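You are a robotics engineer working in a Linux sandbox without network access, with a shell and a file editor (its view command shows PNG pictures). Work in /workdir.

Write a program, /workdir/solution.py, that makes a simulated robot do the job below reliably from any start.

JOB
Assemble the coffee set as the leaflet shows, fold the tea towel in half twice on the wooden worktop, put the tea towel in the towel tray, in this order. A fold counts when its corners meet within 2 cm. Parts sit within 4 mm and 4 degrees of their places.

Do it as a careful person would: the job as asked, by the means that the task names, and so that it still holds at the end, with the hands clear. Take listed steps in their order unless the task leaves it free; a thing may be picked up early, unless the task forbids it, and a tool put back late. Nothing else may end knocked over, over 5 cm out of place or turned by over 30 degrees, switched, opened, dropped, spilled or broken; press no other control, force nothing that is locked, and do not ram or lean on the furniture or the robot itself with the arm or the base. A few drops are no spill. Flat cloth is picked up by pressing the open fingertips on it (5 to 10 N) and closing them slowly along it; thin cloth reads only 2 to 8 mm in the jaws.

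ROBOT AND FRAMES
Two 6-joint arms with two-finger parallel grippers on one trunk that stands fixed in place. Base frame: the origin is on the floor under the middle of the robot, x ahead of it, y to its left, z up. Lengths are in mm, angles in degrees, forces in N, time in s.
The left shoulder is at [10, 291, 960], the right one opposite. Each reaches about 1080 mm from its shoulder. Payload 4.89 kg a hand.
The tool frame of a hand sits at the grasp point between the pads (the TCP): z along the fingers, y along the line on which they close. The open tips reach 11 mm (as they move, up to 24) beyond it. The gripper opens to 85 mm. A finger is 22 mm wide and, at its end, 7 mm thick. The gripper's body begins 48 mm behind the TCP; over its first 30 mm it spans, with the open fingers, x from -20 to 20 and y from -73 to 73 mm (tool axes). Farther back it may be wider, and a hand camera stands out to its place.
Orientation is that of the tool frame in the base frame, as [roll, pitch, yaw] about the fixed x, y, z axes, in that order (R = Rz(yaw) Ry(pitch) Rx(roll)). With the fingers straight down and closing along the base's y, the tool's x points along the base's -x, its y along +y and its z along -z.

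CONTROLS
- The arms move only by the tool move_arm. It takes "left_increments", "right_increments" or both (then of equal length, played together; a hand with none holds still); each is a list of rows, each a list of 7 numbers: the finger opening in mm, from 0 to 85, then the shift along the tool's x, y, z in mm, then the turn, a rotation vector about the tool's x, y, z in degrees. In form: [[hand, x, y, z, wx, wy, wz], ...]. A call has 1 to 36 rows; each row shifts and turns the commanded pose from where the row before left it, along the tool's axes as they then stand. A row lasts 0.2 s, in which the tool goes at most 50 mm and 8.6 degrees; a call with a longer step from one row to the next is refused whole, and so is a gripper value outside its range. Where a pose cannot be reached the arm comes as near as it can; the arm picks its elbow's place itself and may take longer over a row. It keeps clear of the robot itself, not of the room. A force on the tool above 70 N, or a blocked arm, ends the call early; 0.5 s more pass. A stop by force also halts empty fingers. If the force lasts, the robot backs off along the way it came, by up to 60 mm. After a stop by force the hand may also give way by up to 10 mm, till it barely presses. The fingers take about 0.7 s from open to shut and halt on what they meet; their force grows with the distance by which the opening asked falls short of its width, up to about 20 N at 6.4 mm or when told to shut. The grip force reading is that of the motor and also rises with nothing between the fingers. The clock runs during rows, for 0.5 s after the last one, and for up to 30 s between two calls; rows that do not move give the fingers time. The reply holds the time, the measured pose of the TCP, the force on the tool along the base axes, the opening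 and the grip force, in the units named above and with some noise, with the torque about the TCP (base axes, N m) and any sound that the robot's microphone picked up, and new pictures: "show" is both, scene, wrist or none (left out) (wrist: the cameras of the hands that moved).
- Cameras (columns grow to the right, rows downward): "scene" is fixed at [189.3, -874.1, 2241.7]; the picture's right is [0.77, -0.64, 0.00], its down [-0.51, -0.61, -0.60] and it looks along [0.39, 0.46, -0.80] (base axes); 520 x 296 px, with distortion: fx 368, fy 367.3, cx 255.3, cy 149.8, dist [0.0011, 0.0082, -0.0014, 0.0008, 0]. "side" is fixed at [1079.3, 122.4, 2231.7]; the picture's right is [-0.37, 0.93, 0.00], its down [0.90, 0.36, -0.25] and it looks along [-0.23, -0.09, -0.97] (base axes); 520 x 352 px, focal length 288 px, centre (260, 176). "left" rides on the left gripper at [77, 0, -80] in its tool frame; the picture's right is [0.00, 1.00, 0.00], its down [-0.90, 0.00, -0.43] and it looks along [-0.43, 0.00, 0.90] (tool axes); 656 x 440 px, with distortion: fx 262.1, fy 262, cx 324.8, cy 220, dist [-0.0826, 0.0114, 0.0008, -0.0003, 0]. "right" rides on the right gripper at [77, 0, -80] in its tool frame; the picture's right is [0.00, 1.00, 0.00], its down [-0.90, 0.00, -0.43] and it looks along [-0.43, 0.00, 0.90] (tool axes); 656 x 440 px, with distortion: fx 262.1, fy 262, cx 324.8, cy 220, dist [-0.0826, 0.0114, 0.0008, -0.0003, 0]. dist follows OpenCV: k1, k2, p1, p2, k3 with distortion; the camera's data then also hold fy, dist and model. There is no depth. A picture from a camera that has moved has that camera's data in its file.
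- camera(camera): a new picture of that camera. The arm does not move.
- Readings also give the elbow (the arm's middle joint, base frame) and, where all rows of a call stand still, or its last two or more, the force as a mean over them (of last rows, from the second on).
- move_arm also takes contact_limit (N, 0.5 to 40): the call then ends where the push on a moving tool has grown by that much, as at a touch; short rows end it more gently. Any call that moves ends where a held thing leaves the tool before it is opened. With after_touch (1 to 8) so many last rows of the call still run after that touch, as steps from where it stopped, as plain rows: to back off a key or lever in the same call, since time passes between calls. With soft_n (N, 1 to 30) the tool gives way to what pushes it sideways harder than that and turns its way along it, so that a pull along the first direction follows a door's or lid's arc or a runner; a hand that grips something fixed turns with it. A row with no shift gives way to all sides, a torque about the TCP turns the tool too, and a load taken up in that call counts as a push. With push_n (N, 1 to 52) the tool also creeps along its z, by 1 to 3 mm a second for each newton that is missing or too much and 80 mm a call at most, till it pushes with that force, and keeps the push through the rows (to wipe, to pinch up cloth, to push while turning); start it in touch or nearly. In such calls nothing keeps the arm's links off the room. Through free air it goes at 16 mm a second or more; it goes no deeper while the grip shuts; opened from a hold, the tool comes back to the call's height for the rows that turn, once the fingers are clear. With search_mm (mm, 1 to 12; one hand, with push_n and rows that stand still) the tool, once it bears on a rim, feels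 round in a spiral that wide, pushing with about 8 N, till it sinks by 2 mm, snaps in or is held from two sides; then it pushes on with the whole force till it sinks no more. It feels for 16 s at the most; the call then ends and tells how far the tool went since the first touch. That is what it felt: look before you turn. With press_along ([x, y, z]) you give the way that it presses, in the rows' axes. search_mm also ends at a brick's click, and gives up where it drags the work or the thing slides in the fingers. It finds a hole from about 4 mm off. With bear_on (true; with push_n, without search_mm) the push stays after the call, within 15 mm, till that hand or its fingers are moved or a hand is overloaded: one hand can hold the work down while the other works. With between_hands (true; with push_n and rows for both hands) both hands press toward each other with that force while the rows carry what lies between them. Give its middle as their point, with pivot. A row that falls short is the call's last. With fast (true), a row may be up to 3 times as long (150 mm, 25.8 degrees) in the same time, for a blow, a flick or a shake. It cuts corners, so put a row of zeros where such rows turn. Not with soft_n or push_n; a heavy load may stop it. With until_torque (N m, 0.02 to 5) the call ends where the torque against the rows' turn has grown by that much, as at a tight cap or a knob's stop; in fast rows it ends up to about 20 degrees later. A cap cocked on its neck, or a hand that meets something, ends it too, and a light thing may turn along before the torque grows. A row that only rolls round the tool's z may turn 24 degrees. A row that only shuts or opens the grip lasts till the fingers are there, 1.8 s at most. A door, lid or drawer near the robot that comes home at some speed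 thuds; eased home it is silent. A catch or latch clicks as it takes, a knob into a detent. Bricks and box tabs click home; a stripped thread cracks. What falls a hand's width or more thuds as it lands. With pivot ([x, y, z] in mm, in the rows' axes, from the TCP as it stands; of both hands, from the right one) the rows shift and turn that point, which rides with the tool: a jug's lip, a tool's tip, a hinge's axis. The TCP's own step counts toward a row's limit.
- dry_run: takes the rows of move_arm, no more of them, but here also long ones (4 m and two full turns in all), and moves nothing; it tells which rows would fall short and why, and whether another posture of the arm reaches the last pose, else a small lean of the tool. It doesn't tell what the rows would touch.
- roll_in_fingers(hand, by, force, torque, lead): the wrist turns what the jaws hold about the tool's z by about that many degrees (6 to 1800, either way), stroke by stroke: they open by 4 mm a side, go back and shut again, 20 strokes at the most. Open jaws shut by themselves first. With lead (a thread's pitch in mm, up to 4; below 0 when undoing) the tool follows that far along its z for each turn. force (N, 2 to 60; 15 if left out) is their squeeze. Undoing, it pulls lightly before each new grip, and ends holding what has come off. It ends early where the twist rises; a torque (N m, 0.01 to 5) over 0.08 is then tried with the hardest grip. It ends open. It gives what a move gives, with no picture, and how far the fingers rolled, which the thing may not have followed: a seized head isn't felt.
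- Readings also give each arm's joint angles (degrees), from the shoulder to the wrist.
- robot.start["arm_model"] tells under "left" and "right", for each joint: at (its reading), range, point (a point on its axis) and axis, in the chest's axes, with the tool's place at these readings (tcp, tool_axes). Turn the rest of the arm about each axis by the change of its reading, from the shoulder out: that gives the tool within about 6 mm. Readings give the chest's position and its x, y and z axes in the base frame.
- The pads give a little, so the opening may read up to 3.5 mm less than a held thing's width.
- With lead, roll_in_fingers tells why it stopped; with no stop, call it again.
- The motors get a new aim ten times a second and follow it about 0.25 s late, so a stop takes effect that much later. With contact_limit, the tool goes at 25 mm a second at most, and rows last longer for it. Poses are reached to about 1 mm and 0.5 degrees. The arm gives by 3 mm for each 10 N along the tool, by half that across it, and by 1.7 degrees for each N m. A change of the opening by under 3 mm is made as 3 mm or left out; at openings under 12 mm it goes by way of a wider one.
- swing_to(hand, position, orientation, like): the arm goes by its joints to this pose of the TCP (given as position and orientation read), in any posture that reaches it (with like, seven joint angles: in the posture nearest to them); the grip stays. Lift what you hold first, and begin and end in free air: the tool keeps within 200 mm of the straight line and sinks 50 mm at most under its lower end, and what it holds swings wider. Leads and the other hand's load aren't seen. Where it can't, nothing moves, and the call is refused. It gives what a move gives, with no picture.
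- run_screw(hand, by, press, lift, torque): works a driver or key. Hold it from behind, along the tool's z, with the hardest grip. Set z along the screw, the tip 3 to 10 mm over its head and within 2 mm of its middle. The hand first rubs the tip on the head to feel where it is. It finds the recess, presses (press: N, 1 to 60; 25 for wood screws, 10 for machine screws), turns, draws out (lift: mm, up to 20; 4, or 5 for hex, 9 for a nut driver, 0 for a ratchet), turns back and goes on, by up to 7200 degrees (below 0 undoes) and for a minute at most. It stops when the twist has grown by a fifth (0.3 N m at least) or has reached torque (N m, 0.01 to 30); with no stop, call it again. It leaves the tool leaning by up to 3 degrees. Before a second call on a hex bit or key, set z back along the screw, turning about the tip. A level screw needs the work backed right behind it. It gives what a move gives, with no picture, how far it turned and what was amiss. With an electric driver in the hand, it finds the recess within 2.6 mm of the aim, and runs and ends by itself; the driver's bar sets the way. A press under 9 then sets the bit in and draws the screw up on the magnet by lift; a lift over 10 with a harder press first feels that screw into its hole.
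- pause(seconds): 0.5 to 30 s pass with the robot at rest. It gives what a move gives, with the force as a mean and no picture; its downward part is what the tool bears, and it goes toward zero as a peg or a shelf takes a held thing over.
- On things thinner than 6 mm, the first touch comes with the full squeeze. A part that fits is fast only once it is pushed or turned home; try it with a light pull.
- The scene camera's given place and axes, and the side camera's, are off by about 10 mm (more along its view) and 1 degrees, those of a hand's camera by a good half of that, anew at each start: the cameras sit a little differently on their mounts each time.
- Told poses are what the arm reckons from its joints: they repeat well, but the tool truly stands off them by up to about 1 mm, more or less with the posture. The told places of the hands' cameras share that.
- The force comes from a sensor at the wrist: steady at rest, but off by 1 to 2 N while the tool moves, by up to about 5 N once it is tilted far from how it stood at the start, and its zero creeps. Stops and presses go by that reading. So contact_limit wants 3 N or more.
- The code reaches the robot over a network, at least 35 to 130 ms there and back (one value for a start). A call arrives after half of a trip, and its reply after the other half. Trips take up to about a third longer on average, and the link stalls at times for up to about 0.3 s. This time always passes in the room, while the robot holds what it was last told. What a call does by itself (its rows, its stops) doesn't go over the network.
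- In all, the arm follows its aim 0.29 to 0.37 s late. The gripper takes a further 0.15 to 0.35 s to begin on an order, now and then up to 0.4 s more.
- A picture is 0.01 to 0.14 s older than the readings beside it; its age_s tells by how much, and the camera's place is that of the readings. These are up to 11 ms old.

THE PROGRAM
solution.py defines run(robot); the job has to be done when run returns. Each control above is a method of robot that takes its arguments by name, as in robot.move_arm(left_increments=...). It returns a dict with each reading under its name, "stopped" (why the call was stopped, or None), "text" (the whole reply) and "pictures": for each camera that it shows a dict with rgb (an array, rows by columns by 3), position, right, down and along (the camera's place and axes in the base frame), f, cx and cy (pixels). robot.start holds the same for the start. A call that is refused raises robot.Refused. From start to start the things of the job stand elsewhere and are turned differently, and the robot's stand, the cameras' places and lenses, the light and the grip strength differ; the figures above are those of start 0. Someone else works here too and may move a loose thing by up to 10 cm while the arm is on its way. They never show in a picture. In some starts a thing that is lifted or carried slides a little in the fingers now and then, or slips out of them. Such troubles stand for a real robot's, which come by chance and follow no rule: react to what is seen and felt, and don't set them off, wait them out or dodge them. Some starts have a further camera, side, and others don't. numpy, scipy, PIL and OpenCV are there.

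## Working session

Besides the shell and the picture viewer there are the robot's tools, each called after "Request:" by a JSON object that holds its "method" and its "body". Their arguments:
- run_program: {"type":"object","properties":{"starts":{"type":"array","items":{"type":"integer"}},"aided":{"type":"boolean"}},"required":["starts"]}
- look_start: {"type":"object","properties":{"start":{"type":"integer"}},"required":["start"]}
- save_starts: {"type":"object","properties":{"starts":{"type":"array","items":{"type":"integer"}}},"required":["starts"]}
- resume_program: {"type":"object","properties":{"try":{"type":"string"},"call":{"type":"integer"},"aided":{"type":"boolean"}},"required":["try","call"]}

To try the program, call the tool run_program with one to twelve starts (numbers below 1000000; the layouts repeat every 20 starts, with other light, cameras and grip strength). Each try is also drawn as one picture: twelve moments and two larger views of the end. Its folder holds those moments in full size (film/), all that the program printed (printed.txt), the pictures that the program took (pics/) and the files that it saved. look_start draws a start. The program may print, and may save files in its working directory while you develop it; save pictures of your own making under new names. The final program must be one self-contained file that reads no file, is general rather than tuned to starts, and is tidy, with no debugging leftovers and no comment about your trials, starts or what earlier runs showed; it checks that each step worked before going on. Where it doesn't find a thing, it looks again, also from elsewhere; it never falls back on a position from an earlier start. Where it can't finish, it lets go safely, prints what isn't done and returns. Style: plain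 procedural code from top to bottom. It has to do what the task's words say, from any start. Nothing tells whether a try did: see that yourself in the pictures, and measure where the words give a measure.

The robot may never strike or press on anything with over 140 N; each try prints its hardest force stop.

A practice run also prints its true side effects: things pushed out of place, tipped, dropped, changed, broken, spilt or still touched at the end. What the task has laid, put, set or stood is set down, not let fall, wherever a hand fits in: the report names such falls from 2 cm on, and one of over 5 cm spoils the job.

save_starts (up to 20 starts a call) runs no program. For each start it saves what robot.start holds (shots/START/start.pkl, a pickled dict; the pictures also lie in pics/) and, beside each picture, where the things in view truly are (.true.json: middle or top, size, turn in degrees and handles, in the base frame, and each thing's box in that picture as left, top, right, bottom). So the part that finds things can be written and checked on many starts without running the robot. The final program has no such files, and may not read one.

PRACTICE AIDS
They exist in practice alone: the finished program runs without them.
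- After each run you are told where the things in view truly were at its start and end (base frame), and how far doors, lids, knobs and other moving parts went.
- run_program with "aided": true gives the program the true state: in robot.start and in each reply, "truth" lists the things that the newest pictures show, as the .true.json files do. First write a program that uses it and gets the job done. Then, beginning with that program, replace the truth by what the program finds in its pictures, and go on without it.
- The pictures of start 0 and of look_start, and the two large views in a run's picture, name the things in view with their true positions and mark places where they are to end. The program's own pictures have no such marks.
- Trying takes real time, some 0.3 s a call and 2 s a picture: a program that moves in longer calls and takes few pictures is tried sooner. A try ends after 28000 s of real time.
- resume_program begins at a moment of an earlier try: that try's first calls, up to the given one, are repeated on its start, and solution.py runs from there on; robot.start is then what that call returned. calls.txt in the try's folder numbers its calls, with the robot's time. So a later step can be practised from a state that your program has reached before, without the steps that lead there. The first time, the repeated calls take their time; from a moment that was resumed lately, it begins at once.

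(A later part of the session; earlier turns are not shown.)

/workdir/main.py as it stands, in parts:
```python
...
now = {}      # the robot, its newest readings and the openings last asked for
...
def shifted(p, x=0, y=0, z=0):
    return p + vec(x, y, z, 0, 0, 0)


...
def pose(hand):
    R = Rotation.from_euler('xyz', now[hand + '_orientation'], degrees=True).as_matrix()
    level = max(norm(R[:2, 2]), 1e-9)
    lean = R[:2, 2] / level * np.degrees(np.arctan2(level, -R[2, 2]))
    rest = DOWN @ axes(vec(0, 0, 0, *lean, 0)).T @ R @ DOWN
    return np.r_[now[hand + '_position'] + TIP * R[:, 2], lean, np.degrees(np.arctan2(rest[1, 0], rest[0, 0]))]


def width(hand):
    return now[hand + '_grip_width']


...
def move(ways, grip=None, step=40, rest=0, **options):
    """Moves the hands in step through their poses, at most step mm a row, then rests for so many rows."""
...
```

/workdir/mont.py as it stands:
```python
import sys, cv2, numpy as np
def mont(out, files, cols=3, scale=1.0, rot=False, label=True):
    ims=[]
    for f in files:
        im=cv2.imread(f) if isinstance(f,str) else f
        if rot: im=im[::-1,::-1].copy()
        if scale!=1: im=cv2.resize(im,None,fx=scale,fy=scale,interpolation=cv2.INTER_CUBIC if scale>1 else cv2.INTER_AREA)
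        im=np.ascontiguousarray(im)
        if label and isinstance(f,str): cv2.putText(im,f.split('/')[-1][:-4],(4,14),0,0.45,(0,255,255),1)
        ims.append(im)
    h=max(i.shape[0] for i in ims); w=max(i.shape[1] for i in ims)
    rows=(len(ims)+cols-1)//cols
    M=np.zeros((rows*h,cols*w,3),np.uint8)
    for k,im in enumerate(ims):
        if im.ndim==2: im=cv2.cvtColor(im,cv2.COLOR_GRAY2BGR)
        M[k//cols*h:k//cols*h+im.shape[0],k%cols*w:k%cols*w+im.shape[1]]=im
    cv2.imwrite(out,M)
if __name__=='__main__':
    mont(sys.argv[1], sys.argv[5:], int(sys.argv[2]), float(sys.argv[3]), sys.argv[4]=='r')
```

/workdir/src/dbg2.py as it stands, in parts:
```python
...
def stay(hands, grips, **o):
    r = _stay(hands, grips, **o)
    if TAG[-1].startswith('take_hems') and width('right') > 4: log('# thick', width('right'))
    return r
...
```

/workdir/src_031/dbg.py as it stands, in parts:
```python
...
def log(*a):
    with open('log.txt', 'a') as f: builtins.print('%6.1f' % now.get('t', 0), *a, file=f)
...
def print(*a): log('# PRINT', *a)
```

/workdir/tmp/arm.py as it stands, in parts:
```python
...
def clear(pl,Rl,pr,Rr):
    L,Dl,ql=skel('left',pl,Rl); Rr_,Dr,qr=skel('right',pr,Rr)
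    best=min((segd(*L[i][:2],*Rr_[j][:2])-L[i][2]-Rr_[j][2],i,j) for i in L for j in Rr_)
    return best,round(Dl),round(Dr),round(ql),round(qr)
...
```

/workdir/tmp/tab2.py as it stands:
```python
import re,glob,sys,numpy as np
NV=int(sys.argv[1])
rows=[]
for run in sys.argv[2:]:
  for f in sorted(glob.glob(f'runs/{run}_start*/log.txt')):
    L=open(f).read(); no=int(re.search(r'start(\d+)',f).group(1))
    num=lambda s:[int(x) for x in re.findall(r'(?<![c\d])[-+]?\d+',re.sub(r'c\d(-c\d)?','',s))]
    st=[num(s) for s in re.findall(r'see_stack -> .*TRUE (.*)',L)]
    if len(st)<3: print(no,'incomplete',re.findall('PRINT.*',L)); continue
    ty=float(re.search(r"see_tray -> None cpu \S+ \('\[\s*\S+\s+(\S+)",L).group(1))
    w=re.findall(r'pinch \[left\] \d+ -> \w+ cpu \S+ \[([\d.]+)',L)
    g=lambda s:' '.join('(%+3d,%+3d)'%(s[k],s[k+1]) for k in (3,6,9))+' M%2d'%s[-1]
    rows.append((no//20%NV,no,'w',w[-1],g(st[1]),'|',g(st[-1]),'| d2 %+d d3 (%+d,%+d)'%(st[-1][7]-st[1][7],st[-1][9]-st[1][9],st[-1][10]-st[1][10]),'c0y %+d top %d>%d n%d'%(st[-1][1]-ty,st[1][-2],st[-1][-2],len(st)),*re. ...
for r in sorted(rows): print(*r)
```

Request:
{"method": "run_program", "body": {"starts": [240,242,246,255,260,262,266,275,280,282,286,295], "aided": true}}

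```text
start 240: the program ran to its end; ended at 167 s after 54 calls; force stops 0; side effects: none; picture: runs/049_start240/film.png
truly, at the start (base frame, mm): serving board middle [790.0, -372.0, 916.0], turned -84.0 degrees; tasting glass middle [705.0, -215.0, 945.0], turned 51.0 degrees; filter saucer middle [912.0, -424.0, 919.0], turned -157.0 degrees; filter chamber middle [664.0, -522.0, 936.0], turned 176.0 degrees; filter press middle [765.0, -549.0, 930.0], turned -149.0 degrees; filter lid middle [666.0, -414.0, 923.0], turned 2.0 degrees; milk pot middle [814.0, -162.0, 932.0], turned -63.0 degrees; tea towel middle [883.0, 91.0, 911.0], its own corners [[720.0, -110.0, 911.0], [1021.0, -120.0, 911.0], [1039.0, 283.0, 911.0], [738.0, 292.0, 911.0]], 100% lying open; wooden worktop top [890.0, -9.0, 910.0], turned -90.0 degrees; towel tray top [823.0, 460.0, 914.0], turned -91.0 degrees
truly, at the end (base frame, mm): serving board middle [790.0, -372.0, 916.0], turned -84.0 degrees; tasting glass middle [705.0, -215.0, 945.0], turned 51.0 degrees; filter saucer middle [912.0, -424.0, 919.0], turned -157.0 degrees; filter chamber middle [664.0, -522.0, 936.0], turned 176.0 degrees; filter press middle [765.0, -549.0, 930.0], turned -149.0 degrees; filter lid middle [666.0, -414.0, 923.0], turned 2.0 degrees; milk pot middle [814.0, -162.0, 932.0], turned -63.0 degrees; tea towel middle [793.0, 459.0, 919.0], its own corners [[726.0, 356.0, 915.0], [728.0, 360.0, 926.0], [720.0, 359.0, 924.0], [722.0, 370.0, 932.0]], 26% lying open; wooden worktop top [890.0, -9.0, 910.0], turned -90.0 degrees; towel tray top [823.0, 460.0, 914.0], turned -91.0 degrees
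truly, parts that move: top sink unit drawer slides from 0 (shut) to 475 (open) mm: 0 at the start, 0 to 0 on the way, 0 at the end; second sink unit drawer slides from 0 (shut) to 475 (open) mm: 0 at the start, 0 to 0 on the way, 0 at the end; third sink unit drawer slides from 0 (shut) to 475 (open) mm: 0 at the start, 0 to 0 on the way, 0 at the end; tap lever turns from 0 (shut) to 40 (open) degrees: 0 at the start, 0 to 0 on the way, 0 at the end

start 242: the program ran to its end; ended at 168 s after 55 calls; force stops 0; side effects: none; picture: runs/049_start242/film.png
truly, at the start (base frame, mm): serving board middle [737.0, -395.0, 916.0], turned -85.0 degrees; tasting glass middle [905.0, -456.0, 945.0], turned 89.0 degrees; filter saucer middle [837.0, -570.0, 919.0], turned -160.0 degrees; filter chamber middle [891.0, -311.0, 936.0], turned -90.0 degrees; filter press middle [638.0, -535.0, 930.0], turned -180.0 degrees; filter lid middle [624.0, -246.0, 923.0], turned 11.0 degrees; milk pot middle [862.0, -215.0, 932.0], turned -155.0 degrees; tea towel middle [817.0, 44.0, 911.0], its own corners [[659.0, -161.0, 911.0], [961.0, -163.0, 911.0], [968.0, 240.0, 911.0], [667.0, 241.0, 911.0]], 100% lying open; wooden worktop top [890.0, -59.0, 910.0], turned -90.0 degrees; towel tray top [803.0, 401.0, 914.0], turned -89.0 degrees
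truly, at the end (base frame, mm): serving board middle [737.0, -395.0, 916.0], turned -85.0 degrees; tasting glass middle [905.0, -456.0, 945.0], turned 89.0 degrees; filter saucer middle [837.0, -570.0, 919.0], turned -160.0 degrees; filter chamber middle [891.0, -311.0, 936.0], turned -90.0 degrees; filter press middle [638.0, -535.0, 930.0], turned -180.0 degrees; filter lid middle [624.0, -246.0, 923.0], turned 11.0 degrees; milk pot middle [862.0, -215.0, 932.0], turned -155.0 degrees; tea towel middle [772.0, 394.0, 919.0], its own corners [[707.0, 294.0, 915.0], [708.0, 300.0, 925.0], [702.0, 286.0, 922.0], [706.0, 298.0, 932.0]], 27% lying open; wooden worktop top [890.0, -59.0, 910.0], turned -90.0 degrees; towel tray top [803.0, 401.0, 914.0], turned -89.0 degrees; towel tray middle [803.0, 401.0, 925.0], turned -89.0 degrees
truly, parts that move: top sink unit drawer slides from 0 (shut) to 475 (open) mm: 0 at the start, 0 to 0 on the way, 0 at the end; tap spout turns from 0 (shut) to 60 (open) degrees: 0 at the start, 0 to 0 on the way, 0 at the end; second sink unit drawer slides from 0 (shut) to 475 (open) mm: 0 at the start, 0 to 0 on the way, 0 at the end; third sink unit drawer slides from 0 (shut) to 475 (open) mm: 0 at the start, 0 to 0 on the way, 0 at the end

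start 246: the program ran to its end; ended at 178 s after 55 calls; force stops 0; side effects: none; picture: runs/049_start246/film.png
truly, at the start (base frame, mm): serving board middle [795.0, -364.0, 916.0], turned -99.0 degrees; tasting glass middle [906.0, -289.0, 945.0], turned -164.0 degrees; filter saucer middle [816.0, -512.0, 919.0], turned 9.0 degrees; filter chamber middle [808.0, -159.0, 936.0], turned 131.0 degrees; filter press middle [692.0, -501.0, 931.0], turned 27.0 degrees; filter lid middle [898.0, -374.0, 923.0], turned -174.0 degrees; milk pot middle [658.0, -427.0, 932.0], turned -5.0 degrees; tea towel middle [870.0, 101.0, 911.0], its own corners [[712.0, -104.0, 911.0], [1013.0, -107.0, 911.0], [1022.0, 296.0, 911.0], [721.0, 298.0, 911.0]], 100% lying open; wooden worktop top [890.0, -9.0, 910.0], turned -90.0 degrees; towel tray top [762.0, 459.0, 914.0], turned -91.0 degrees
truly, at the end (base frame, mm): serving board middle [795.0, -364.0, 916.0], turned -99.0 degrees; tasting glass middle [906.0, -289.0, 945.0], turned -164.0 degrees; filter saucer middle [816.0, -512.0, 919.0], turned 9.0 degrees; filter chamber middle [808.0, -159.0, 936.0], turned 131.0 degrees; filter press middle [692.0, -501.0, 931.0], turned 27.0 degrees; filter lid middle [898.0, -374.0, 923.0], turned -174.0 degrees; milk pot middle [658.0, -427.0, 932.0], turned -5.0 degrees; tea towel middle [730.0, 452.0, 919.0], its own corners [[659.0, 356.0, 915.0], [661.0, 363.0, 926.0], [657.0, 346.0, 923.0], [660.0, 359.0, 934.0]], 27% lying open; wooden worktop top [890.0, -9.0, 910.0], turned -90.0 degrees; towel tray top [762.0, 459.0, 914.0], turned -91.0 degrees; towel tray middle [762.0, 459.0, 925.0], turned -91.0 degrees
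truly, parts that move: top sink unit drawer slides from 0 (shut) to 475 (open) mm: 0 at the start, 0 to 0 on the way, 0 at the end; second sink unit drawer slides from 0 (shut) to 475 (open) mm: 0 at the start, 0 to 0 on the way, 0 at the end; third sink unit drawer slides from 0 (shut) to 475 (open) mm: 0 at the start, 0 to 0 on the way, 0 at the end

start 255: the program ran to its end; ended at 167 s after 55 calls; force stops 0; side effects: none; picture: runs/049_start255/film.png
truly, at the start (base frame, mm): serving board middle [884.0, -240.0, 916.0], turned 105.0 degrees; tasting glass middle [661.0, -336.0, 945.0], turned 40.0 degrees; filter saucer middle [879.0, -547.0, 919.0], turned -64.0 degrees; filter chamber middle [902.0, -427.0, 936.0], turned -100.0 degrees; filter press middle [779.0, -416.0, 930.0], turned -161.0 degrees; filter lid middle [757.0, -214.0, 923.0], turned 54.0 degrees; milk pot middle [671.0, -425.0, 932.0], turned 17.0 degrees; tea towel middle [870.0, 101.0, 911.0], its own corners [[712.0, -104.0, 911.0], [1013.0, -107.0, 911.0], [1022.0, 296.0, 911.0], [721.0, 298.0, 911.0]], 100% lying open; wooden worktop top [890.0, -9.0, 910.0], turned -90.0 degrees; towel tray top [777.0, 450.0, 914.0], turned -93.0 degrees
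truly, at the end (base frame, mm): serving board middle [884.0, -240.0, 916.0], turned 105.0 degrees; tasting glass middle [661.0, -336.0, 945.0], turned 40.0 degrees; filter saucer middle [879.0, -547.0, 919.0], turned -64.0 degrees; filter chamber middle [902.0, -427.0, 936.0], turned -100.0 degrees; filter press middle [779.0, -416.0, 930.0], turned -161.0 degrees; filter lid middle [757.0, -214.0, 923.0], turned 54.0 degrees; milk pot middle [671.0, -425.0, 932.0], turned 17.0 degrees; tea towel middle [742.0, 450.0, 919.0], its own corners [[666.0, 356.0, 915.0], [669.0, 363.0, 926.0], [662.0, 355.0, 925.0], [663.0, 364.0, 933.0]], 27% lying open; wooden worktop top [890.0, -9.0, 910.0], turned -90.0 degrees; towel tray top [777.0, 450.0, 914.0], turned -93.0 degrees; towel tray middle [777.0, 450.0, 925.0], turned -93.0 degrees
truly, parts that move: top sink unit drawer slides from 0 (shut) to 475 (open) mm: 0 at the start, 0 to 0 on the way, 0 at the end; second sink unit drawer slides from 0 (shut) to 475 (open) mm: 0 at the start, 0 to 0 on the way, 0 at the end; third sink unit drawer slides from 0 (shut) to 475 (open) mm: 0 at the start, 0 to 0 on the way, 0 at the end

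start 260: the program ran to its end; ended at 168 s after 54 calls; force stops 0; side effects: none; picture: runs/049_start260/film.png
truly, at the start (base frame, mm): serving board middle [790.0, -372.0, 916.0], turned -84.0 degrees; tasting glass middle [705.0, -215.0, 945.0], turned 51.0 degrees; filter saucer middle [912.0, -424.0, 919.0], turned -157.0 degrees; filter chamber middle [664.0, -522.0, 936.0], turned 176.0 degrees; filter press middle [765.0, -549.0, 930.0], turned -149.0 degrees; filter lid middle [666.0, -414.0, 923.0], turned 2.0 degrees; milk pot middle [814.0, -162.0, 932.0], turned -63.0 degrees; tea towel middle [883.0, 91.0, 911.0], its own corners [[720.0, -110.0, 911.0], [1021.0, -120.0, 911.0], [1039.0, 283.0, 911.0], [738.0, 292.0, 911.0]], 100% lying open; wooden worktop top [890.0, -9.0, 910.0], turned -90.0 degrees; towel tray top [823.0, 460.0, 914.0], turned -91.0 degrees
truly, at the end (base frame, mm): serving board middle [790.0, -372.0, 916.0], turned -84.0 degrees; tasting glass middle [705.0, -215.0, 945.0], turned 51.0 degrees; filter saucer middle [912.0, -424.0, 919.0], turned -157.0 degrees; filter chamber middle [664.0, -522.0, 936.0], turned 176.0 degrees; filter press middle [765.0, -549.0, 930.0], turned -149.0 degrees; filter lid middle [666.0, -414.0, 923.0], turned 2.0 degrees; milk pot middle [814.0, -162.0, 932.0], turned -63.0 degrees; tea towel middle [781.0, 456.0, 918.0], its own corners [[699.0, 363.0, 915.0], [705.0, 368.0, 927.0], [699.0, 365.0, 928.0], [699.0, 377.0, 933.0]], 27% lying open; wooden worktop top [890.0, -9.0, 910.0], turned -90.0 degrees; towel tray top [823.0, 460.0, 914.0], turned -91.0 degrees
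truly, parts that move: top sink unit drawer slides from 0 (shut) to 475 (open) mm: 0 at the start, 0 to 0 on the way, 0 at the end; second sink unit drawer slides from 0 (shut) to 475 (open) mm: 0 at the start, 0 to 0 on the way, 0 at the end; third sink unit drawer slides from 0 (shut) to 475 (open) mm: 0 at the start, 0 to 0 on the way, 0 at the end; tap lever turns from 0 (shut) to 40 (open) degrees: 0 at the start, 0 to 0 on the way, 0 at the end; tap spout turns from 0 (shut) to 60 (open) degrees: 0 at the start, 0 to 0 on the way, 0 at the end

start 262: the program ran to its end; ended at 170 s after 55 calls; force stops 0; side effects: none; picture: runs/049_start262/film.png
truly, at the start (base frame, mm): serving board middle [737.0, -395.0, 916.0], turned -85.0 degrees; tasting glass middle [905.0, -456.0, 945.0], turned 89.0 degrees; filter saucer middle [837.0, -570.0, 919.0], turned -160.0 degrees; filter chamber middle [891.0, -311.0, 936.0], turned -90.0 degrees; filter press middle [638.0, -535.0, 930.0], turned -180.0 degrees; filter lid middle [624.0, -246.0, 923.0], turned 11.0 degrees; milk pot middle [862.0, -215.0, 932.0], turned -155.0 degrees; tea towel middle [817.0, 44.0, 911.0], its own corners [[659.0, -161.0, 911.0], [961.0, -163.0, 911.0], [968.0, 240.0, 911.0], [667.0, 241.0, 911.0]], 100% lying open; wooden worktop top [890.0, -59.0, 910.0], turned -90.0 degrees; towel tray top [803.0, 401.0, 914.0], turned -89.0 degrees
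truly, at the end (base frame, mm): serving board middle [737.0, -395.0, 916.0], turned -85.0 degrees; tasting glass middle [905.0, -456.0, 945.0], turned 89.0 degrees; filter saucer middle [837.0, -570.0, 919.0], turned -160.0 degrees; filter chamber middle [891.0, -311.0, 936.0], turned -90.0 degrees; filter press middle [638.0, -535.0, 930.0], turned -180.0 degrees; filter lid middle [624.0, -246.0, 923.0], turned 11.0 degrees; milk pot middle [862.0, -215.0, 932.0], turned -155.0 degrees; tea towel middle [774.0, 399.0, 918.0], its own corners [[707.0, 301.0, 915.0], [703.0, 305.0, 923.0], [708.0, 291.0, 916.0], [708.0, 301.0, 929.0]], 27% lying open; wooden worktop top [890.0, -59.0, 910.0], turned -90.0 degrees; towel tray top [803.0, 401.0, 914.0], turned -89.0 degrees; towel tray middle [803.0, 401.0, 925.0], turned -89.0 degrees
truly, parts that move: top sink unit drawer slides from 0 (shut) to 475 (open) mm: 0 at the start, 0 to 0 on the way, 0 at the end; second sink unit drawer slides from 0 (shut) to 475 (open) mm: 0 at the start, 0 to 0 on the way, 0 at the end; third sink unit drawer slides from 0 (shut) to 475 (open) mm: 0 at the start, 0 to 0 on the way, 0 at the end

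start 266: the program ran to its end; ended at 167 s after 54 calls; force stops 0; side effects: none; picture: runs/049_start266/film.png
truly, at the start (base frame, mm): serving board middle [795.0, -364.0, 916.0], turned -99.0 degrees; tasting glass middle [906.0, -289.0, 945.0], turned -164.0 degrees; filter saucer middle [816.0, -512.0, 919.0], turned 9.0 degrees; filter chamber middle [808.0, -159.0, 936.0], turned 131.0 degrees; filter press middle [692.0, -501.0, 931.0], turned 27.0 degrees; filter lid middle [898.0, -374.0, 923.0], turned -174.0 degrees; milk pot middle [658.0, -427.0, 932.0], turned -5.0 degrees; tea towel middle [870.0, 101.0, 911.0], its own corners [[712.0, -104.0, 911.0], [1013.0, -107.0, 911.0], [1022.0, 296.0, 911.0], [721.0, 298.0, 911.0]], 100% lying open; wooden worktop top [890.0, -9.0, 910.0], turned -90.0 degrees; towel tray top [762.0, 459.0, 914.0], turned -91.0 degrees
truly, at the end (base frame, mm): serving board middle [795.0, -364.0, 916.0], turned -99.0 degrees; tasting glass middle [906.0, -289.0, 945.0], turned -164.0 degrees; filter saucer middle [816.0, -512.0, 919.0], turned 9.0 degrees; filter chamber middle [808.0, -159.0, 936.0], turned 131.0 degrees; filter press middle [692.0, -501.0, 931.0], turned 27.0 degrees; filter lid middle [898.0, -374.0, 923.0], turned -174.0 degrees; milk pot middle [658.0, -427.0, 932.0], turned -5.0 degrees; tea towel middle [741.0, 460.0, 918.0], its own corners [[667.0, 358.0, 915.0], [674.0, 360.0, 926.0], [671.0, 361.0, 928.0], [676.0, 373.0, 932.0]], 27% lying open; wooden worktop top [890.0, -9.0, 910.0], turned -90.0 degrees; towel tray top [762.0, 459.0, 914.0], turned -91.0 degrees; towel tray middle [762.0, 459.0, 925.0], turned -91.0 degrees
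truly, parts that move: top sink unit drawer slides from 0 (shut) to 475 (open) mm: 0 at the start, 0 to 0 on the way, 0 at the end; second sink unit drawer slides from 0 (shut) to 475 (open) mm: 0 at the start, 0 to 0 on the way, 0 at the end; third sink unit drawer slides from 0 (shut) to 475 (open) mm: 0 at the start, 0 to 0 on the way, 0 at the end

start 275: the program ran to its end; ended at 173 s after 54 calls; force stops 0; side effects: none; picture: runs/049_start275/film.png
truly, at the start (base frame, mm): serving board middle [884.0, -240.0, 916.0], turned 105.0 degrees; tasting glass middle [661.0, -336.0, 945.0], turned 40.0 degrees; filter saucer middle [879.0, -547.0, 919.0], turned -64.0 degrees; filter chamber middle [902.0, -427.0, 936.0], turned -100.0 degrees; filter press middle [779.0, -416.0, 930.0], turned -161.0 degrees; filter lid middle [757.0, -214.0, 923.0], turned 54.0 degrees; milk pot middle [671.0, -425.0, 932.0], turned 17.0 degrees; tea towel middle [870.0, 101.0, 911.0], its own corners [[712.0, -104.0, 911.0], [1013.0, -107.0, 911.0], [1022.0, 296.0, 911.0], [721.0, 298.0, 911.0]], 100% lying open; wooden worktop top [890.0, -9.0, 910.0], turned -90.0 degrees; towel tray top [777.0, 450.0, 914.0], turned -93.0 degrees
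truly, at the end (base frame, mm): serving board middle [884.0, -240.0, 916.0], turned 105.0 degrees; tasting glass middle [661.0, -336.0, 945.0], turned 40.0 degrees; filter saucer middle [879.0, -547.0, 919.0], turned -64.0 degrees; filter chamber middle [902.0, -427.0, 936.0], turned -100.0 degrees; filter press middle [779.0, -416.0, 930.0], turned -161.0 degrees; filter lid middle [757.0, -214.0, 923.0], turned 54.0 degrees; milk pot middle [671.0, -425.0, 932.0], turned 17.0 degrees; tea towel middle [754.0, 452.0, 918.0], its own corners [[677.0, 353.0, 915.0], [681.0, 355.0, 926.0], [681.0, 357.0, 928.0], [680.0, 370.0, 930.0]], 27% lying open; wooden worktop top [890.0, -9.0, 910.0], turned -90.0 degrees; towel tray top [777.0, 450.0, 914.0], turned -93.0 degrees; towel tray middle [777.0, 450.0, 925.0], turned -93.0 degrees
truly, parts that move: top sink unit drawer slides from 0 (shut) to 475 (open) mm: 0 at the start, 0 to 0 on the way, 0 at the end; second sink unit drawer slides from 0 (shut) to 475 (open) mm: 0 at the start, 0 to 0 on the way, 0 at the end; third sink unit drawer slides from 0 (shut) to 475 (open) mm: 0 at the start, 0 to 0 on the way, 0 at the end

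start 280: the program ran to its end; ended at 128 s after 39 calls; force stops 0; side effects: tea towel on the floor; picture: runs/049_start280/film.png
truly, at the start (base frame, mm): serving board middle [790.0, -372.0, 916.0], turned -84.0 degrees; tasting glass middle [705.0, -215.0, 945.0], turned 51.0 degrees; filter saucer middle [912.0, -424.0, 919.0], turned -157.0 degrees; filter chamber middle [664.0, -522.0, 936.0], turned 176.0 degrees; filter press middle [765.0, -549.0, 930.0], turned -149.0 degrees; filter lid middle [666.0, -414.0, 923.0], turned 2.0 degrees; milk pot middle [814.0, -162.0, 932.0], turned -63.0 degrees; tea towel middle [883.0, 91.0, 911.0], its own corners [[720.0, -110.0, 911.0], [1021.0, -120.0, 911.0], [1039.0, 283.0, 911.0], [738.0, 292.0, 911.0]], 100% lying open; wooden worktop top [890.0, -9.0, 910.0], turned -90.0 degrees; towel tray top [823.0, 460.0, 914.0], turned -91.0 degrees
truly, at the end (base frame, mm): serving board middle [790.0, -372.0, 916.0], turned -84.0 degrees; tasting glass middle [705.0, -215.0, 945.0], turned 51.0 degrees; filter saucer middle [912.0, -424.0, 919.0], turned -157.0 degrees; filter chamber middle [664.0, -522.0, 936.0], turned 176.0 degrees; filter press middle [765.0, -549.0, 930.0], turned -149.0 degrees; filter lid middle [666.0, -414.0, 923.0], turned 2.0 degrees; milk pot middle [814.0, -162.0, 932.0], turned -63.0 degrees; tea towel middle [568.0, 75.0, 13.0], its own corners [[628.0, 35.0, 18.0], [643.0, 25.0, 25.0], [447.0, 72.0, 6.0], [514.0, 16.0, 1.0]], 26% lying open; wooden worktop top [890.0, -9.0, 910.0], turned -90.0 degrees; towel tray top [823.0, 460.0, 914.0], turned -91.0 degrees
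truly, parts that move: top sink unit drawer slides from 0 (shut) to 475 (open) mm: 0 at the start, 0 to 0 on the way, 0 at the end; second sink unit drawer slides from 0 (shut) to 475 (open) mm: 0 at the start, 0 to 0 on the way, 0 at the end; third sink unit drawer slides from 0 (shut) to 475 (open) mm: 0 at the start, 0 to 0 on the way, 0 at the end

start 282: the program ran to its end; ended at 174 s after 54 calls; force stops 0; side effects: none; picture: runs/049_start282/film.png
truly, at the start (base frame, mm): serving board middle [737.0, -395.0, 916.0], turned -85.0 degrees; tasting glass middle [905.0, -456.0, 945.0], turned 89.0 degrees; filter saucer middle [837.0, -570.0, 919.0], turned -160.0 degrees; filter chamber middle [891.0, -311.0, 936.0], turned -90.0 degrees; filter press middle [638.0, -535.0, 930.0], turned -180.0 degrees; filter lid middle [624.0, -246.0, 923.0], turned 11.0 degrees; milk pot middle [862.0, -215.0, 932.0], turned -155.0 degrees; tea towel middle [817.0, 44.0, 911.0], its own corners [[659.0, -161.0, 911.0], [961.0, -163.0, 911.0], [968.0, 240.0, 911.0], [667.0, 241.0, 911.0]], 100% lying open; wooden worktop top [890.0, -59.0, 910.0], turned -90.0 degrees; towel tray top [803.0, 401.0, 914.0], turned -89.0 degrees
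truly, at the end (base frame, mm): serving board middle [737.0, -395.0, 916.0], turned -85.0 degrees; tasting glass middle [905.0, -456.0, 945.0], turned 89.0 degrees; filter saucer middle [837.0, -570.0, 919.0], turned -160.0 degrees; filter chamber middle [891.0, -311.0, 936.0], turned -90.0 degrees; filter press middle [638.0, -535.0, 930.0], turned -180.0 degrees; filter lid middle [624.0, -246.0, 923.0], turned 11.0 degrees; milk pot middle [862.0, -215.0, 932.0], turned -155.0 degrees; tea towel middle [785.0, 401.0, 919.0], its own corners [[714.0, 300.0, 915.0], [719.0, 310.0, 925.0], [718.0, 293.0, 923.0], [717.0, 305.0, 932.0]], 27% lying open; wooden worktop top [890.0, -59.0, 910.0], turned -90.0 degrees; towel tray top [803.0, 401.0, 914.0], turned -89.0 degrees; towel tray middle [803.0, 401.0, 925.0], turned -89.0 degrees
truly, parts that move: top sink unit drawer slides from 0 (shut) to 475 (open) mm: 0 at the start, 0 to 0 on the way, 0 at the end; tap spout turns from 0 (shut) to 60 (open) degrees: 0 at the start, 0 to 0 on the way, 0 at the end; second sink unit drawer slides from 0 (shut) to 475 (open) mm: 0 at the start, 0 to 0 on the way, 0 at the end; third sink unit drawer slides from 0 (shut) to 475 (open) mm: 0 at the start, 0 to 0 on the way, 0 at the end

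start 286: the program ran to its end; ended at 171 s after 54 calls; force stops 0; side effects: none; picture: runs/049_start286/film.png
truly, at the start (base frame, mm): serving board middle [795.0, -364.0, 916.0], turned -99.0 degrees; tasting glass middle [906.0, -289.0, 945.0], turned -164.0 degrees; filter saucer middle [816.0, -512.0, 919.0], turned 9.0 degrees; filter chamber middle [808.0, -159.0, 936.0], turned 131.0 degrees; filter press middle [692.0, -501.0, 931.0], turned 27.0 degrees; filter lid middle [898.0, -374.0, 923.0], turned -174.0 degrees; milk pot middle [658.0, -427.0, 932.0], turned -5.0 degrees; tea towel middle [870.0, 101.0, 911.0], its own corners [[712.0, -104.0, 911.0], [1013.0, -107.0, 911.0], [1022.0, 296.0, 911.0], [721.0, 298.0, 911.0]], 100% lying open; wooden worktop top [890.0, -9.0, 910.0], turned -90.0 degrees; towel tray top [762.0, 459.0, 914.0], turned -91.0 degrees
truly, at the end (base frame, mm): serving board middle [795.0, -364.0, 916.0], turned -99.0 degrees; tasting glass middle [906.0, -289.0, 945.0], turned -164.0 degrees; filter saucer middle [816.0, -512.0, 919.0], turned 9.0 degrees; filter chamber middle [808.0, -159.0, 936.0], turned 131.0 degrees; filter press middle [692.0, -501.0, 931.0], turned 27.0 degrees; filter lid middle [898.0, -374.0, 923.0], turned -174.0 degrees; milk pot middle [658.0, -427.0, 932.0], turned -5.0 degrees; tea towel middle [747.0, 459.0, 919.0], its own corners [[679.0, 356.0, 915.0], [681.0, 366.0, 925.0], [680.0, 355.0, 926.0], [679.0, 363.0, 930.0]], 26% lying open; wooden worktop top [890.0, -9.0, 910.0], turned -90.0 degrees; towel tray top [762.0, 459.0, 914.0], turned -91.0 degrees; towel tray middle [762.0, 459.0, 925.0], turned -91.0 degrees
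truly, parts that move: top sink unit drawer slides from 0 (shut) to 475 (open) mm: 0 at the start, 0 to 0 on the way, 0 at the end; second sink unit drawer slides from 0 (shut) to 475 (open) mm: 0 at the start, 0 to 0 on the way, 0 at the end; third sink unit drawer slides from 0 (shut) to 475 (open) mm: 0 at the start, 0 to 0 on the way, 0 at the end

start 295: the program ran to its end; ended at 170 s after 54 calls; force stops 0; side effects: none; picture: runs/049_start295/film.png
truly, at the start (base frame, mm): serving board middle [884.0, -240.0, 916.0], turned 105.0 degrees; tasting glass middle [661.0, -336.0, 945.0], turned 40.0 degrees; filter saucer middle [879.0, -547.0, 919.0], turned -64.0 degrees; filter chamber middle [902.0, -427.0, 936.0], turned -100.0 degrees; filter press middle [779.0, -416.0, 930.0], turned -161.0 degrees; filter lid middle [757.0, -214.0, 923.0], turned 54.0 degrees; milk pot middle [671.0, -425.0, 932.0], turned 17.0 degrees; tea towel middle [870.0, 101.0, 911.0], its own corners [[712.0, -104.0, 911.0], [1013.0, -107.0, 911.0], [1022.0, 296.0, 911.0], [721.0, 298.0, 911.0]], 100% lying open; wooden worktop top [890.0, -9.0, 910.0], turned -90.0 degrees; towel tray top [777.0, 450.0, 914.0], turned -93.0 degrees
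truly, at the end (base frame, mm): serving board middle [884.0, -240.0, 916.0], turned 105.0 degrees; tasting glass middle [661.0, -336.0, 945.0], turned 40.0 degrees; filter saucer middle [879.0, -547.0, 919.0], turned -64.0 degrees; filter chamber middle [902.0, -427.0, 936.0], turned -100.0 degrees; filter press middle [779.0, -416.0, 930.0], turned -161.0 degrees; filter lid middle [757.0, -214.0, 923.0], turned 54.0 degrees; milk pot middle [671.0, -425.0, 932.0], turned 17.0 degrees; tea towel middle [765.0, 448.0, 918.0], its own corners [[700.0, 344.0, 915.0], [701.0, 348.0, 926.0], [693.0, 349.0, 925.0], [693.0, 363.0, 932.0]], 27% lying open; wooden worktop top [890.0, -9.0, 910.0], turned -90.0 degrees; towel tray top [777.0, 450.0, 914.0], turned -93.0 degrees; towel tray middle [777.0, 450.0, 925.0], turned -93.0 degrees
truly, parts that move: top sink unit drawer slides from 0 (shut) to 475 (open) mm: 0 at the start, 0 to 0 on the way, 0 at the end; second sink unit drawer slides from 0 (shut) to 475 (open) mm: 0 at the start, 0 to 0 on the way, 0 at the end; third sink unit drawer slides from 0 (shut) to 475 (open) mm: 0 at the start, 0 to 0 on the way, 0 at the end
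```

```bash
cd /workdir; python3 tmp/tab2.py 3 049; python3 tmp/tab.py 049 | cut -c1-75
```

```text
280 incomplete ['PRINT Not done: fold the tea towel, put the tea towel in the tray (the tea towel was not found lying flat).']
0 240 w 4.9 ( +2, +3) ( -6, +4) ( -5,+10) M11 | ( +2, +4) ( -6, +3) ( -4,+14) M15 | d2 -1 d3 (+1,+4) c0y -103 top 18>28 n3
0 242 w 6.5 ( +1, +3) ( -5, -8) ( +0, -1) M13 | ( +1, +6) ( -5, -8) ( -1, +4) M15 | d2 +0 d3 (-1,+5) c0y -107 top 21>25 n3
0 246 w 8.0 ( +1, +5) ( -3, +2) ( +4, +1) M 7 | ( +2, +7) ( -2,-10) ( +1, +3) M17 | d2 -12 d3 (-3,+2) c0y -102 top 22>24 n3
0 255 w 6.3 ( +4, +4) ( -2, -5) ( -1, +2) M11 | ( +3, +7) ( -4, -1) ( -3, +8) M11 | d2 +4 d3 (-2,+6) c0y -94 top 19>26 n3
1 260 w 2.1 ( +5, +5) ( -2, +2) ( +0, +7) M 8 | ( +6, +5) ( +0, +2) ( +0,+14) M14 | d2 +0 d3 (+0,+7) c0y -97 top 19>24 n3
1 262 w 6.7 ( +0, +4) ( -7, +8) ( -1, +0) M11 | ( -4, +4) ( +1,-10) ( +1, +0) M15 | d2 -18 d3 (+2,+0) c0y -101 top 25>23 n3
1 266 w 5.1 ( +5, +3) ( -2, +3) ( +4,+10) M11 | ( +7, +2) ( +4, +3) ( +9,+15) M17 | d2 +0 d3 (+5,+5) c0y -100 top 19>24 n3
1 275 w 4.8 ( +3, +4) ( +0, +5) ( +2,+10) M10 | ( +4, +2) ( +4, +4) ( +3,+17) M17 | d2 -1 d3 (+1,+7) c0y -97 top 19>24 n3
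2 282 w 4.4 ( +3, +4) ( -1, +0) ( +5, +0) M 6 | ( +5,+10) ( +4, -7) ( +3, +5) M17 | d2 -7 d3 (-2,+5) c0y -102 top 22>28 n3
2 286 w 3.2 ( +2, +3) ( -1, +1) ( +5, +1) M 6 | ( +2,+10) ( +1, -1) ( +0, +7) M11 | d2 -2 d3 (-5,+6) c0y -102 top 22>25 n3
2 295 w 8.5 ( +1, +3) ( -7, +3) ( -2, +8) M 8 | ( +1, +4) ( -7, +5) ( -7,+19) M20 | d2 +2 d3 (-5,+11) c0y -106 top 23>24 n3
049 240 E574 sk+3/+4 f1 c0x-12 c3x-15 c23x-7 w 3.1 2.4 dc0(+3,-9) | ( -2, +
049 242 E574 sk+2/+3 f1 c0x-12 c3x-14 c23x-4 w 1.9 2.4 dc0(+3,+5) | ( -2, +
049 246 E575 sk+4/+3 f1 c0x-13 c3x-15 c23x-5 w 2.4 2.4 dc0(+1,+6) | ( -4, +
049 255 E574 sk+1/+1 f1 c0x-13 c3x-14 c23x-4 w 2.3 2.3 dc0(+2,+4) | ( -2, +
049 260 E574 sk+2/+3 f1 c0x-11 c3x-14 c23x-1 w 2.1 2.4 dc0(+0,+1) | ( +0, +
049 262 E573 sk+1/+1 f1 c0x-12 c3x-13 c23x-4 w 6.7 2.4 dc0(+0,+6) | ( -5, +
049 266 E574 sk+1/+2 f1 c0x-13 c3x-13 c23x-7 w 5.1 2.3 dc0(+3,-4) | ( -2, +
049 275 E575 sk+1/+2 f1 c0x-13 c3x-14 c23x-4 w 4.8 2.4 dc0(+2,-3) | ( -1, +
049 282 E575 sk+3/+2 f1 c0x-13 c3x-15 c23x-3 w 2.4 2.4 dc0(+1,+5) | ( +0, +
049 286 E575 sk+3/+1 f1 c0x-14 c3x-14 c23x-4 w 2.5 2.5 dc0(+1,+2) | ( +0, +
049 295 E573 sk+3/+1 f1 c0x-12 c3x-12 c23x-10 w 3.0 2.2 dc0(+5,-9) | ( -5, 
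[-2.1  3.9 -7.   2.3 -3.2  4.   2.6  5.5 -0.9 -1.8  0.2  9.6]
[1.8 0.5 2.4 4.5 3.7 4.  2.8 2.6 3.9 5.6 4.  6.1]
```

```bash
cd /workdir && tail -n +11 runs/049_start280/log.txt | cut -c1-260; cat runs/049_start280/calls.txt | tr '\n' ';'; ls runs/049_start280/pics
```

```text
  18.2 # find_leaflet -> 978.00 cpu 0.0 [1074.0, -345.0, 1043.0]
  33.6 # see_towel -> (722,-109) (968,-109) (968,285) (739,291) cpu 0.2 TRUE (720,-110,1) (1021,-120,1) (1039,283,1) (738,292,1)
  49.0 # see_towel -> (562,-108) (847,-105) (844,295) (561,291) cpu 0.2 TRUE (561,-113,-24) (847,-107,1) (844,296,1) (556,289,-25)
  63.3 # pinch [left,right] 36 -> True cpu 0.0 [3.5, 2.4]
  68.5 # carry -> True cpu 0.0 
  77.3 # see_towel -> (564,-107) (704,-105) (701,298) (553,286) cpu 0.2 TRUE c0(-13,-114,-6) c1(+7,+3,9) c3(-13,289,-3) c2-c3(-8,-4,6) top 15 MAX 9
  88.6   play take_hems  True None ('right', '[573.9 272.4 913.2  88.2   0.1  90.5]', 'to', '[573.  272.9 913.   88.    0.   90. ]', 'F', [-3.3, -0.2, -2.8], 'w', 49.9)
  90.3 # take_hems -> True cpu 0.0 2.4
  96.7 # pinch [left] 24 -> True cpu 0.0 [2.9]
 100.4   play carry  False stopped in row 15 (left hand): the held thing left the tool; the commanded pose is now the measured one ('left', '[ 691.8  126.6 1081.2   -0.    -0.1  -12.5]', 'to', '[697.9 -99.3 924.    0.    0.   90. ]', 'F', [-0.6, 0.7, -0.4], 'w
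 103.8 # carry -> False cpu 0.0 
 116.8 # fold_sideways -> False cpu 0.1 
 124.4 # PRINT Not done: fold the tea towel, put the tea towel in the tray (the tea towel was not found lying flat).
 128.2 # over
1 3.5 s move_arm;2 6.9 s move_arm;3 10.4 s move_arm;4 14.0 s move_arm;5 18.2 s move_arm;6 28.3 s move_arm;7 30.4 s move_arm;8 33.6 s move_arm;9 38.1 s move_arm;10 39.6 s move_arm;11 43.8 s move_arm;12 45.3 s move_arm;13 49.0 s move_arm;14 53.0 s move_arm;15 54.5 s move_arm;16 63.3 s move_arm;17 68.5 s move_arm;18 69.8 s move_arm;19 72.8 s move_arm;20 77.3 s move_arm;21 84.2 s move_arm;22 86.0 s move_arm;23 88.6 s move_arm;24 90.3 s move_arm;25 92.4 s move_arm;26 94.0 s move_arm;27 96.7 s move_arm;28 100.4 s move_arm;29 103.8 s move_arm;30 105.4 s move_arm;31 107.3 s move_arm;32 108.6 s move_arm;33 110.7 s move_arm;34 116.8 s move_arm;35 120.4 s move_arm;36 122.3 s move_arm;37 124.4 s move_arm;38 125.4 s move_arm;39 128.2 s move_arm;000_left.json
000_left.png
000_right.json
000_right.png
000_scene.json
000_scene.png
000_side.json
000_side.png
001_left.json
001_left.png
001_right.json
001_right.png
002_left.json
002_left.png
002_right.json
002_right.png
004_left.json
004_left.png
004_right.json
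004_right.png
005_left.json
005_left.png
005_right.json
005_right.png
007_left.json
007_left.png
007_right.json
007_right.png
011_left.json
011_left.png
011_right.json
011_right.png
019_left.json
019_left.png
019_right.json
019_right.png
029_left.json
029_left.png
029_right.json
029_right.png
051_left.json
051_left.png
051_right.json
051_right.png
052_left.json
052_left.png
052_right.json
052_right.png
053_left.json
053_left.png
053_right.json
053_right.png
```

View /workdir/runs/049_start280/film.png

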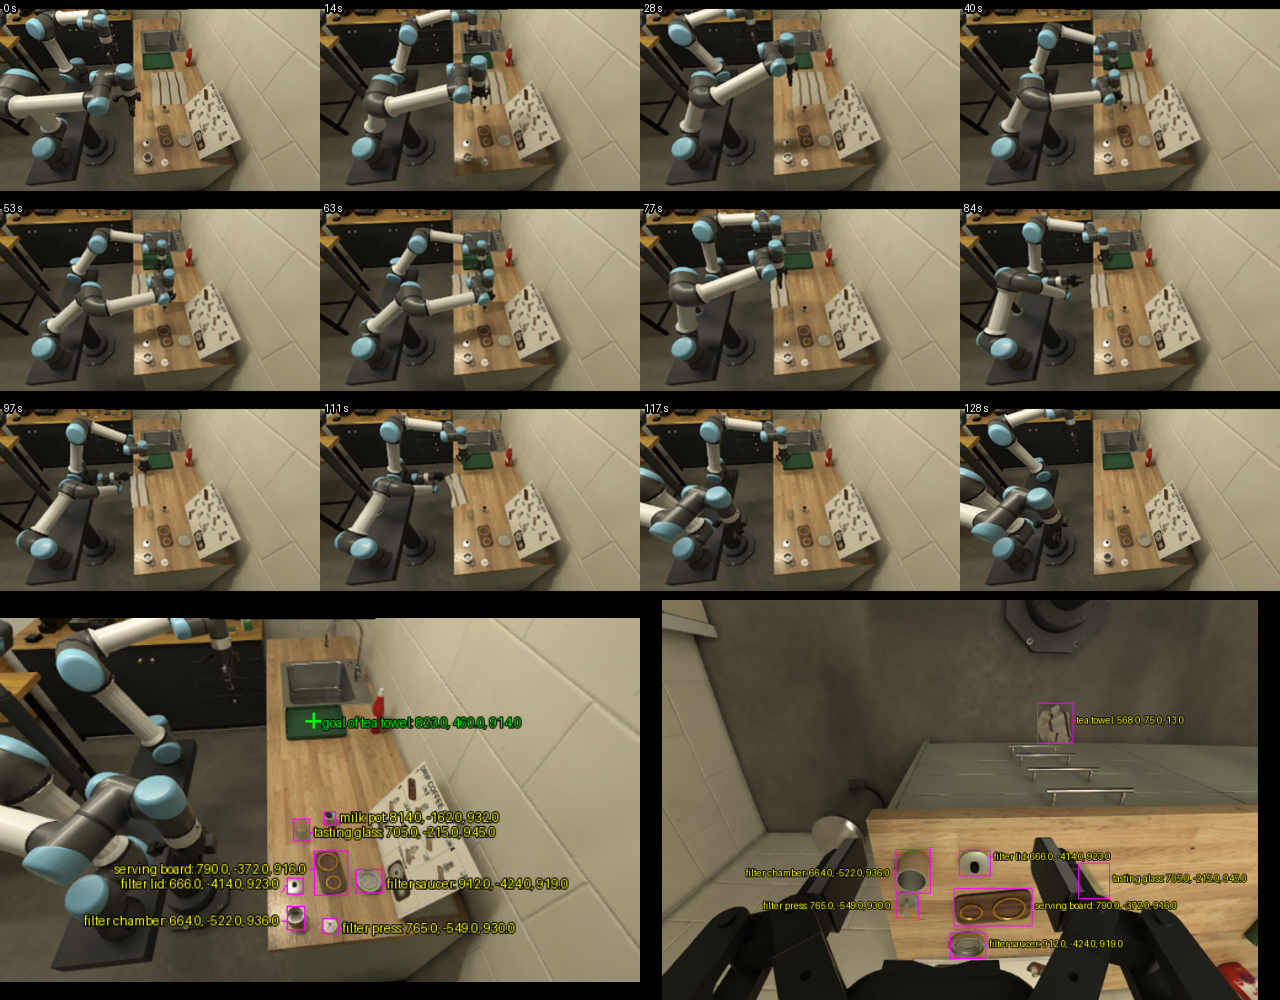

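```bash
cd /workdir && ls runs/049_start280/film; python3 - <<'EOF'
import cv2,glob,numpy as np
F=sorted(glob.glob('/workdir/runs/049_start280/film/*.png'))[8:11]
im=[cv2.imread(f) for f in F]; print(im[0].shape)
h,w=im[0].shape[:2]
cv2.imwrite('/workdir/tmp/m.png',np.hstack([cv2.resize(i[int(h*.15):int(h*.75),int(w*.25):int(w*.62)],None,fx=1000/w*1.2,fy=1000/w*1.2,interpolation=cv2.INTER_CUBIC) for i in im]))
EOF
grep "play carry" runs/049_start280/log.txt; grep -l "play carry" runs/*/log.txt
```

```text
00_0s.png
01_14s.png
02_28s.png
03_40s.png
04_53s.png
05_63s.png
06_77s.png
07_84s.png
08_97s.png
09_111s.png
10_117s.png
11_128s.png
(400, 640, 3)
 100.4   play carry  False stopped in row 15 (left hand): the held thing left the tool; the commanded pose is now the measured one ('left', '[ 691.8  126.6 1081.2   -0.    -0.1  -12.5]', 'to', '[697.9 -99.3 924.    0.    0.   90. ]', 'F', [-0.6, 0.7, -0.4], 'w', 0.0) ('right', '[ 578.3  122.4 1088.9   83.7   -0.2   12.8]', 'to', '[583.8 -90.3 932.   78.    0.  -90. ]', 'F', [-3.2, -0.7, -2.9], 'w', 2.4)
runs/030_start340/log.txt
runs/030_start342/log.txt
runs/030_start346/log.txt
runs/030_start380/log.txt
runs/030_start382/log.txt
runs/030_start386/log.txt
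runs/049_start280/log.txt
```

View /workdir/tmp/m.png

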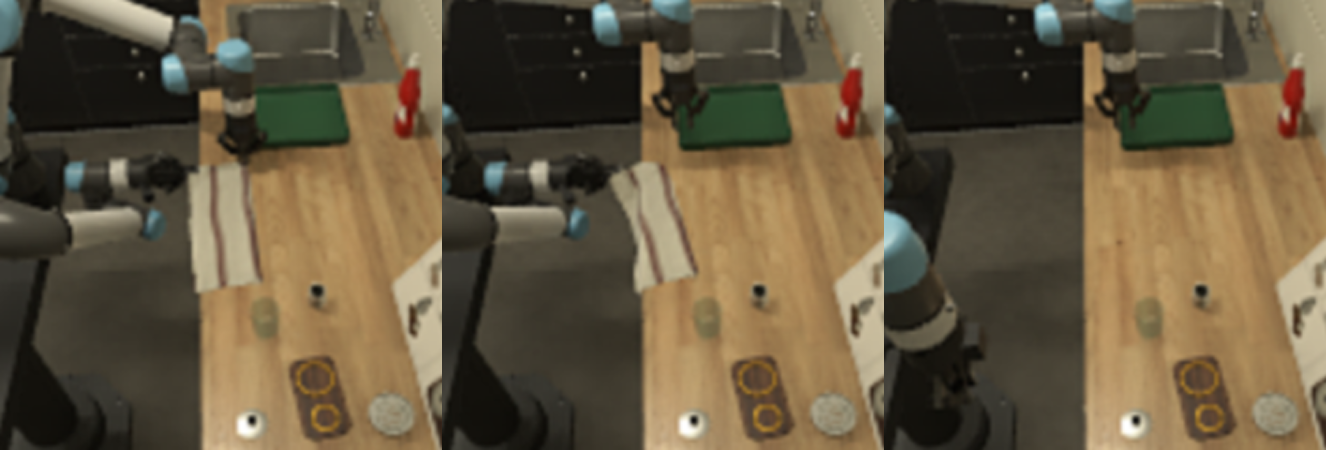

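```bash
cd /workdir && cat > tmp/probe.py <<'EOF'

def run(robot):
    now.clear(); now.update(robot.start, robot=robot, left_asked=26, right_asked=0)
    def snap(n):
        r = robot.camera(camera='right'); cv2.imwrite(n+'.png', r['pictures']['right']['rgb'][..., ::-1])
        t = [k for k in r.get('truth', []) if k['name'] == 'tea towel']
        log(n, pose('right'), width('right'), now['right_force'], now['right_grasp_force'], t and t[0]['own_corners'])
    snap('p0')
    stay(['right'], [18]); snap('p1')
    move({'right': shifted(pose('right'), -12)}, step=8); snap('p2')
    stay(['right'], [50]); snap('p3')
    move({'right': shifted(pose('right'), -20)}, step=8); snap('p4')
    move({'right': shifted(pose('right'), -30)}, step=8); snap('p5')
EOF
./mk.sh src/dbg.py src/dbg2.py tmp/probe.py
```

```text
988 main.py
```

Request:
{"method": "resume_program", "body": {"try": "049_start280", "call": 31, "aided": true}}

```text
start 280: the program ran to its end; ended at 115 s after 11 calls; force stops 0; side effects: tea towel on the floor; picture: runs/050_start280/film.png
truly, at the start (base frame, mm): serving board middle [790.0, -372.0, 916.0], turned -84.0 degrees; tasting glass middle [705.0, -215.0, 945.0], turned 51.0 degrees; filter saucer middle [912.0, -424.0, 919.0], turned -157.0 degrees; filter chamber middle [664.0, -522.0, 936.0], turned 176.0 degrees; filter press middle [765.0, -549.0, 930.0], turned -149.0 degrees; filter lid middle [666.0, -414.0, 923.0], turned 2.0 degrees; milk pot middle [814.0, -162.0, 932.0], turned -63.0 degrees; tea towel middle [883.0, 91.0, 911.0], its own corners [[720.0, -110.0, 911.0], [1021.0, -120.0, 911.0], [1039.0, 283.0, 911.0], [738.0, 292.0, 911.0]], 100% lying open; wooden worktop top [890.0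, -9.0, 910.0], turned -90.0 degrees; towel tray top [823.0, 460.0, 914.0], turned -91.0 degrees
truly, at the end (base frame, mm): serving board middle [790.0, -372.0, 916.0], turned -84.0 degrees; tasting glass middle [705.0, -215.0, 945.0], turned 51.0 degrees; filter saucer middle [912.0, -424.0, 919.0], turned -157.0 degrees; filter chamber middle [664.0, -522.0, 936.0], turned 176.0 degrees; filter press middle [765.0, -549.0, 930.0], turned -149.0 degrees; filter lid middle [666.0, -414.0, 923.0], turned 2.0 degrees; milk pot middle [814.0, -162.0, 932.0], turned -63.0 degrees; tea towel middle [573.0, 99.0, 844.0], its own corners [[575.0, -115.0, 881.0], [561.0, -110.0, 887.0], [544.0, 238.0, 696.0], [569.0, 245.0, 707.0]], 16% lying open; wooden worktop top [890.0, -9.0, 910.0], turned -90.0 degrees; towel tray top [823.0, 460.0, 914.0], turned -91.0 degrees; towel tray middle [823.0, 460.0, 925.0], turned -91.0 degrees; washing-up liquid middle [1120.0, 380.0, 1022.0], turned -90.0 degrees
truly, parts that move: top sink unit drawer slides from 0 (shut) to 475 (open) mm: 0 at the start, 0 to 0 on the way, 0 at the end; second sink unit drawer slides from 0 (shut) to 475 (open) mm: 0 at the start, 0 to 0 on the way, 0 at the end; third sink unit drawer slides from 0 (shut) to 475 (open) mm: 0 at the start, 0 to 0 on the way, 0 at the end
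```

```bash
cd /workdir && cat runs/050_start280/log.txt; python3 mont.py tmp/m.png 3 0.7 n runs/050_start280/p?.png
```

```text
 107.3 p0 [572.6 269.  919.   88.3   0.5  87. ] 2.4 [-5.2, -0.8, 0.1] 21.4 [[562.0, -107.0, 898.0], [562.0, -104.0, 915.0], [548.0, 283.0, 920.0], [560.0, 286.0, 919.0]]
 108.8 p1 [572.5 269.2 917.5  87.8   0.7  87. ] 18.5 [-6.2, -0.5, -1.6] 0.2 [[563.0, -106.0, 895.0], [559.0, -102.0, 911.0], [542.0, 286.0, 912.0], [554.0, 285.0, 909.0]]
 110.0 p2 [562.4 268.9 918.   87.8   0.5  86.9] 18.5 [-2.7, -0.8, -2.6] 0.2 [[563.0, -106.0, 895.0], [559.0, -102.0, 911.0], [525.0, 280.0, 918.0], [543.0, 284.0, 911.0]]
 111.7 p3 [562.3 269.  918.   87.8   0.5  86.9] 50.4 [-2.8, -0.9, -2.6] 0.1 [[563.0, -107.0, 895.0], [559.0, -102.0, 911.0], [511.0, 272.0, 900.0], [534.0, 282.0, 895.0]]
 113.2 p4 [541.4 268.6 918.5  87.8   0.5  86.9] 50.4 [-2.7, -0.6, -3.0] 0.0 [[563.0, -107.0, 895.0], [559.0, -102.0, 911.0], [496.0, 258.0, 899.0], [516.0, 275.0, 895.0]]
 114.8 p5 [511.7 268.8 917.9  87.8   0.5  86.9] 50.4 [-2.6, -0.2, -3.1] 0.1 [[573.0, -116.0, 884.0], [558.0, -111.0, 891.0], [544.0, 252.0, 729.0], [565.0, 258.0, 739.0]]
```

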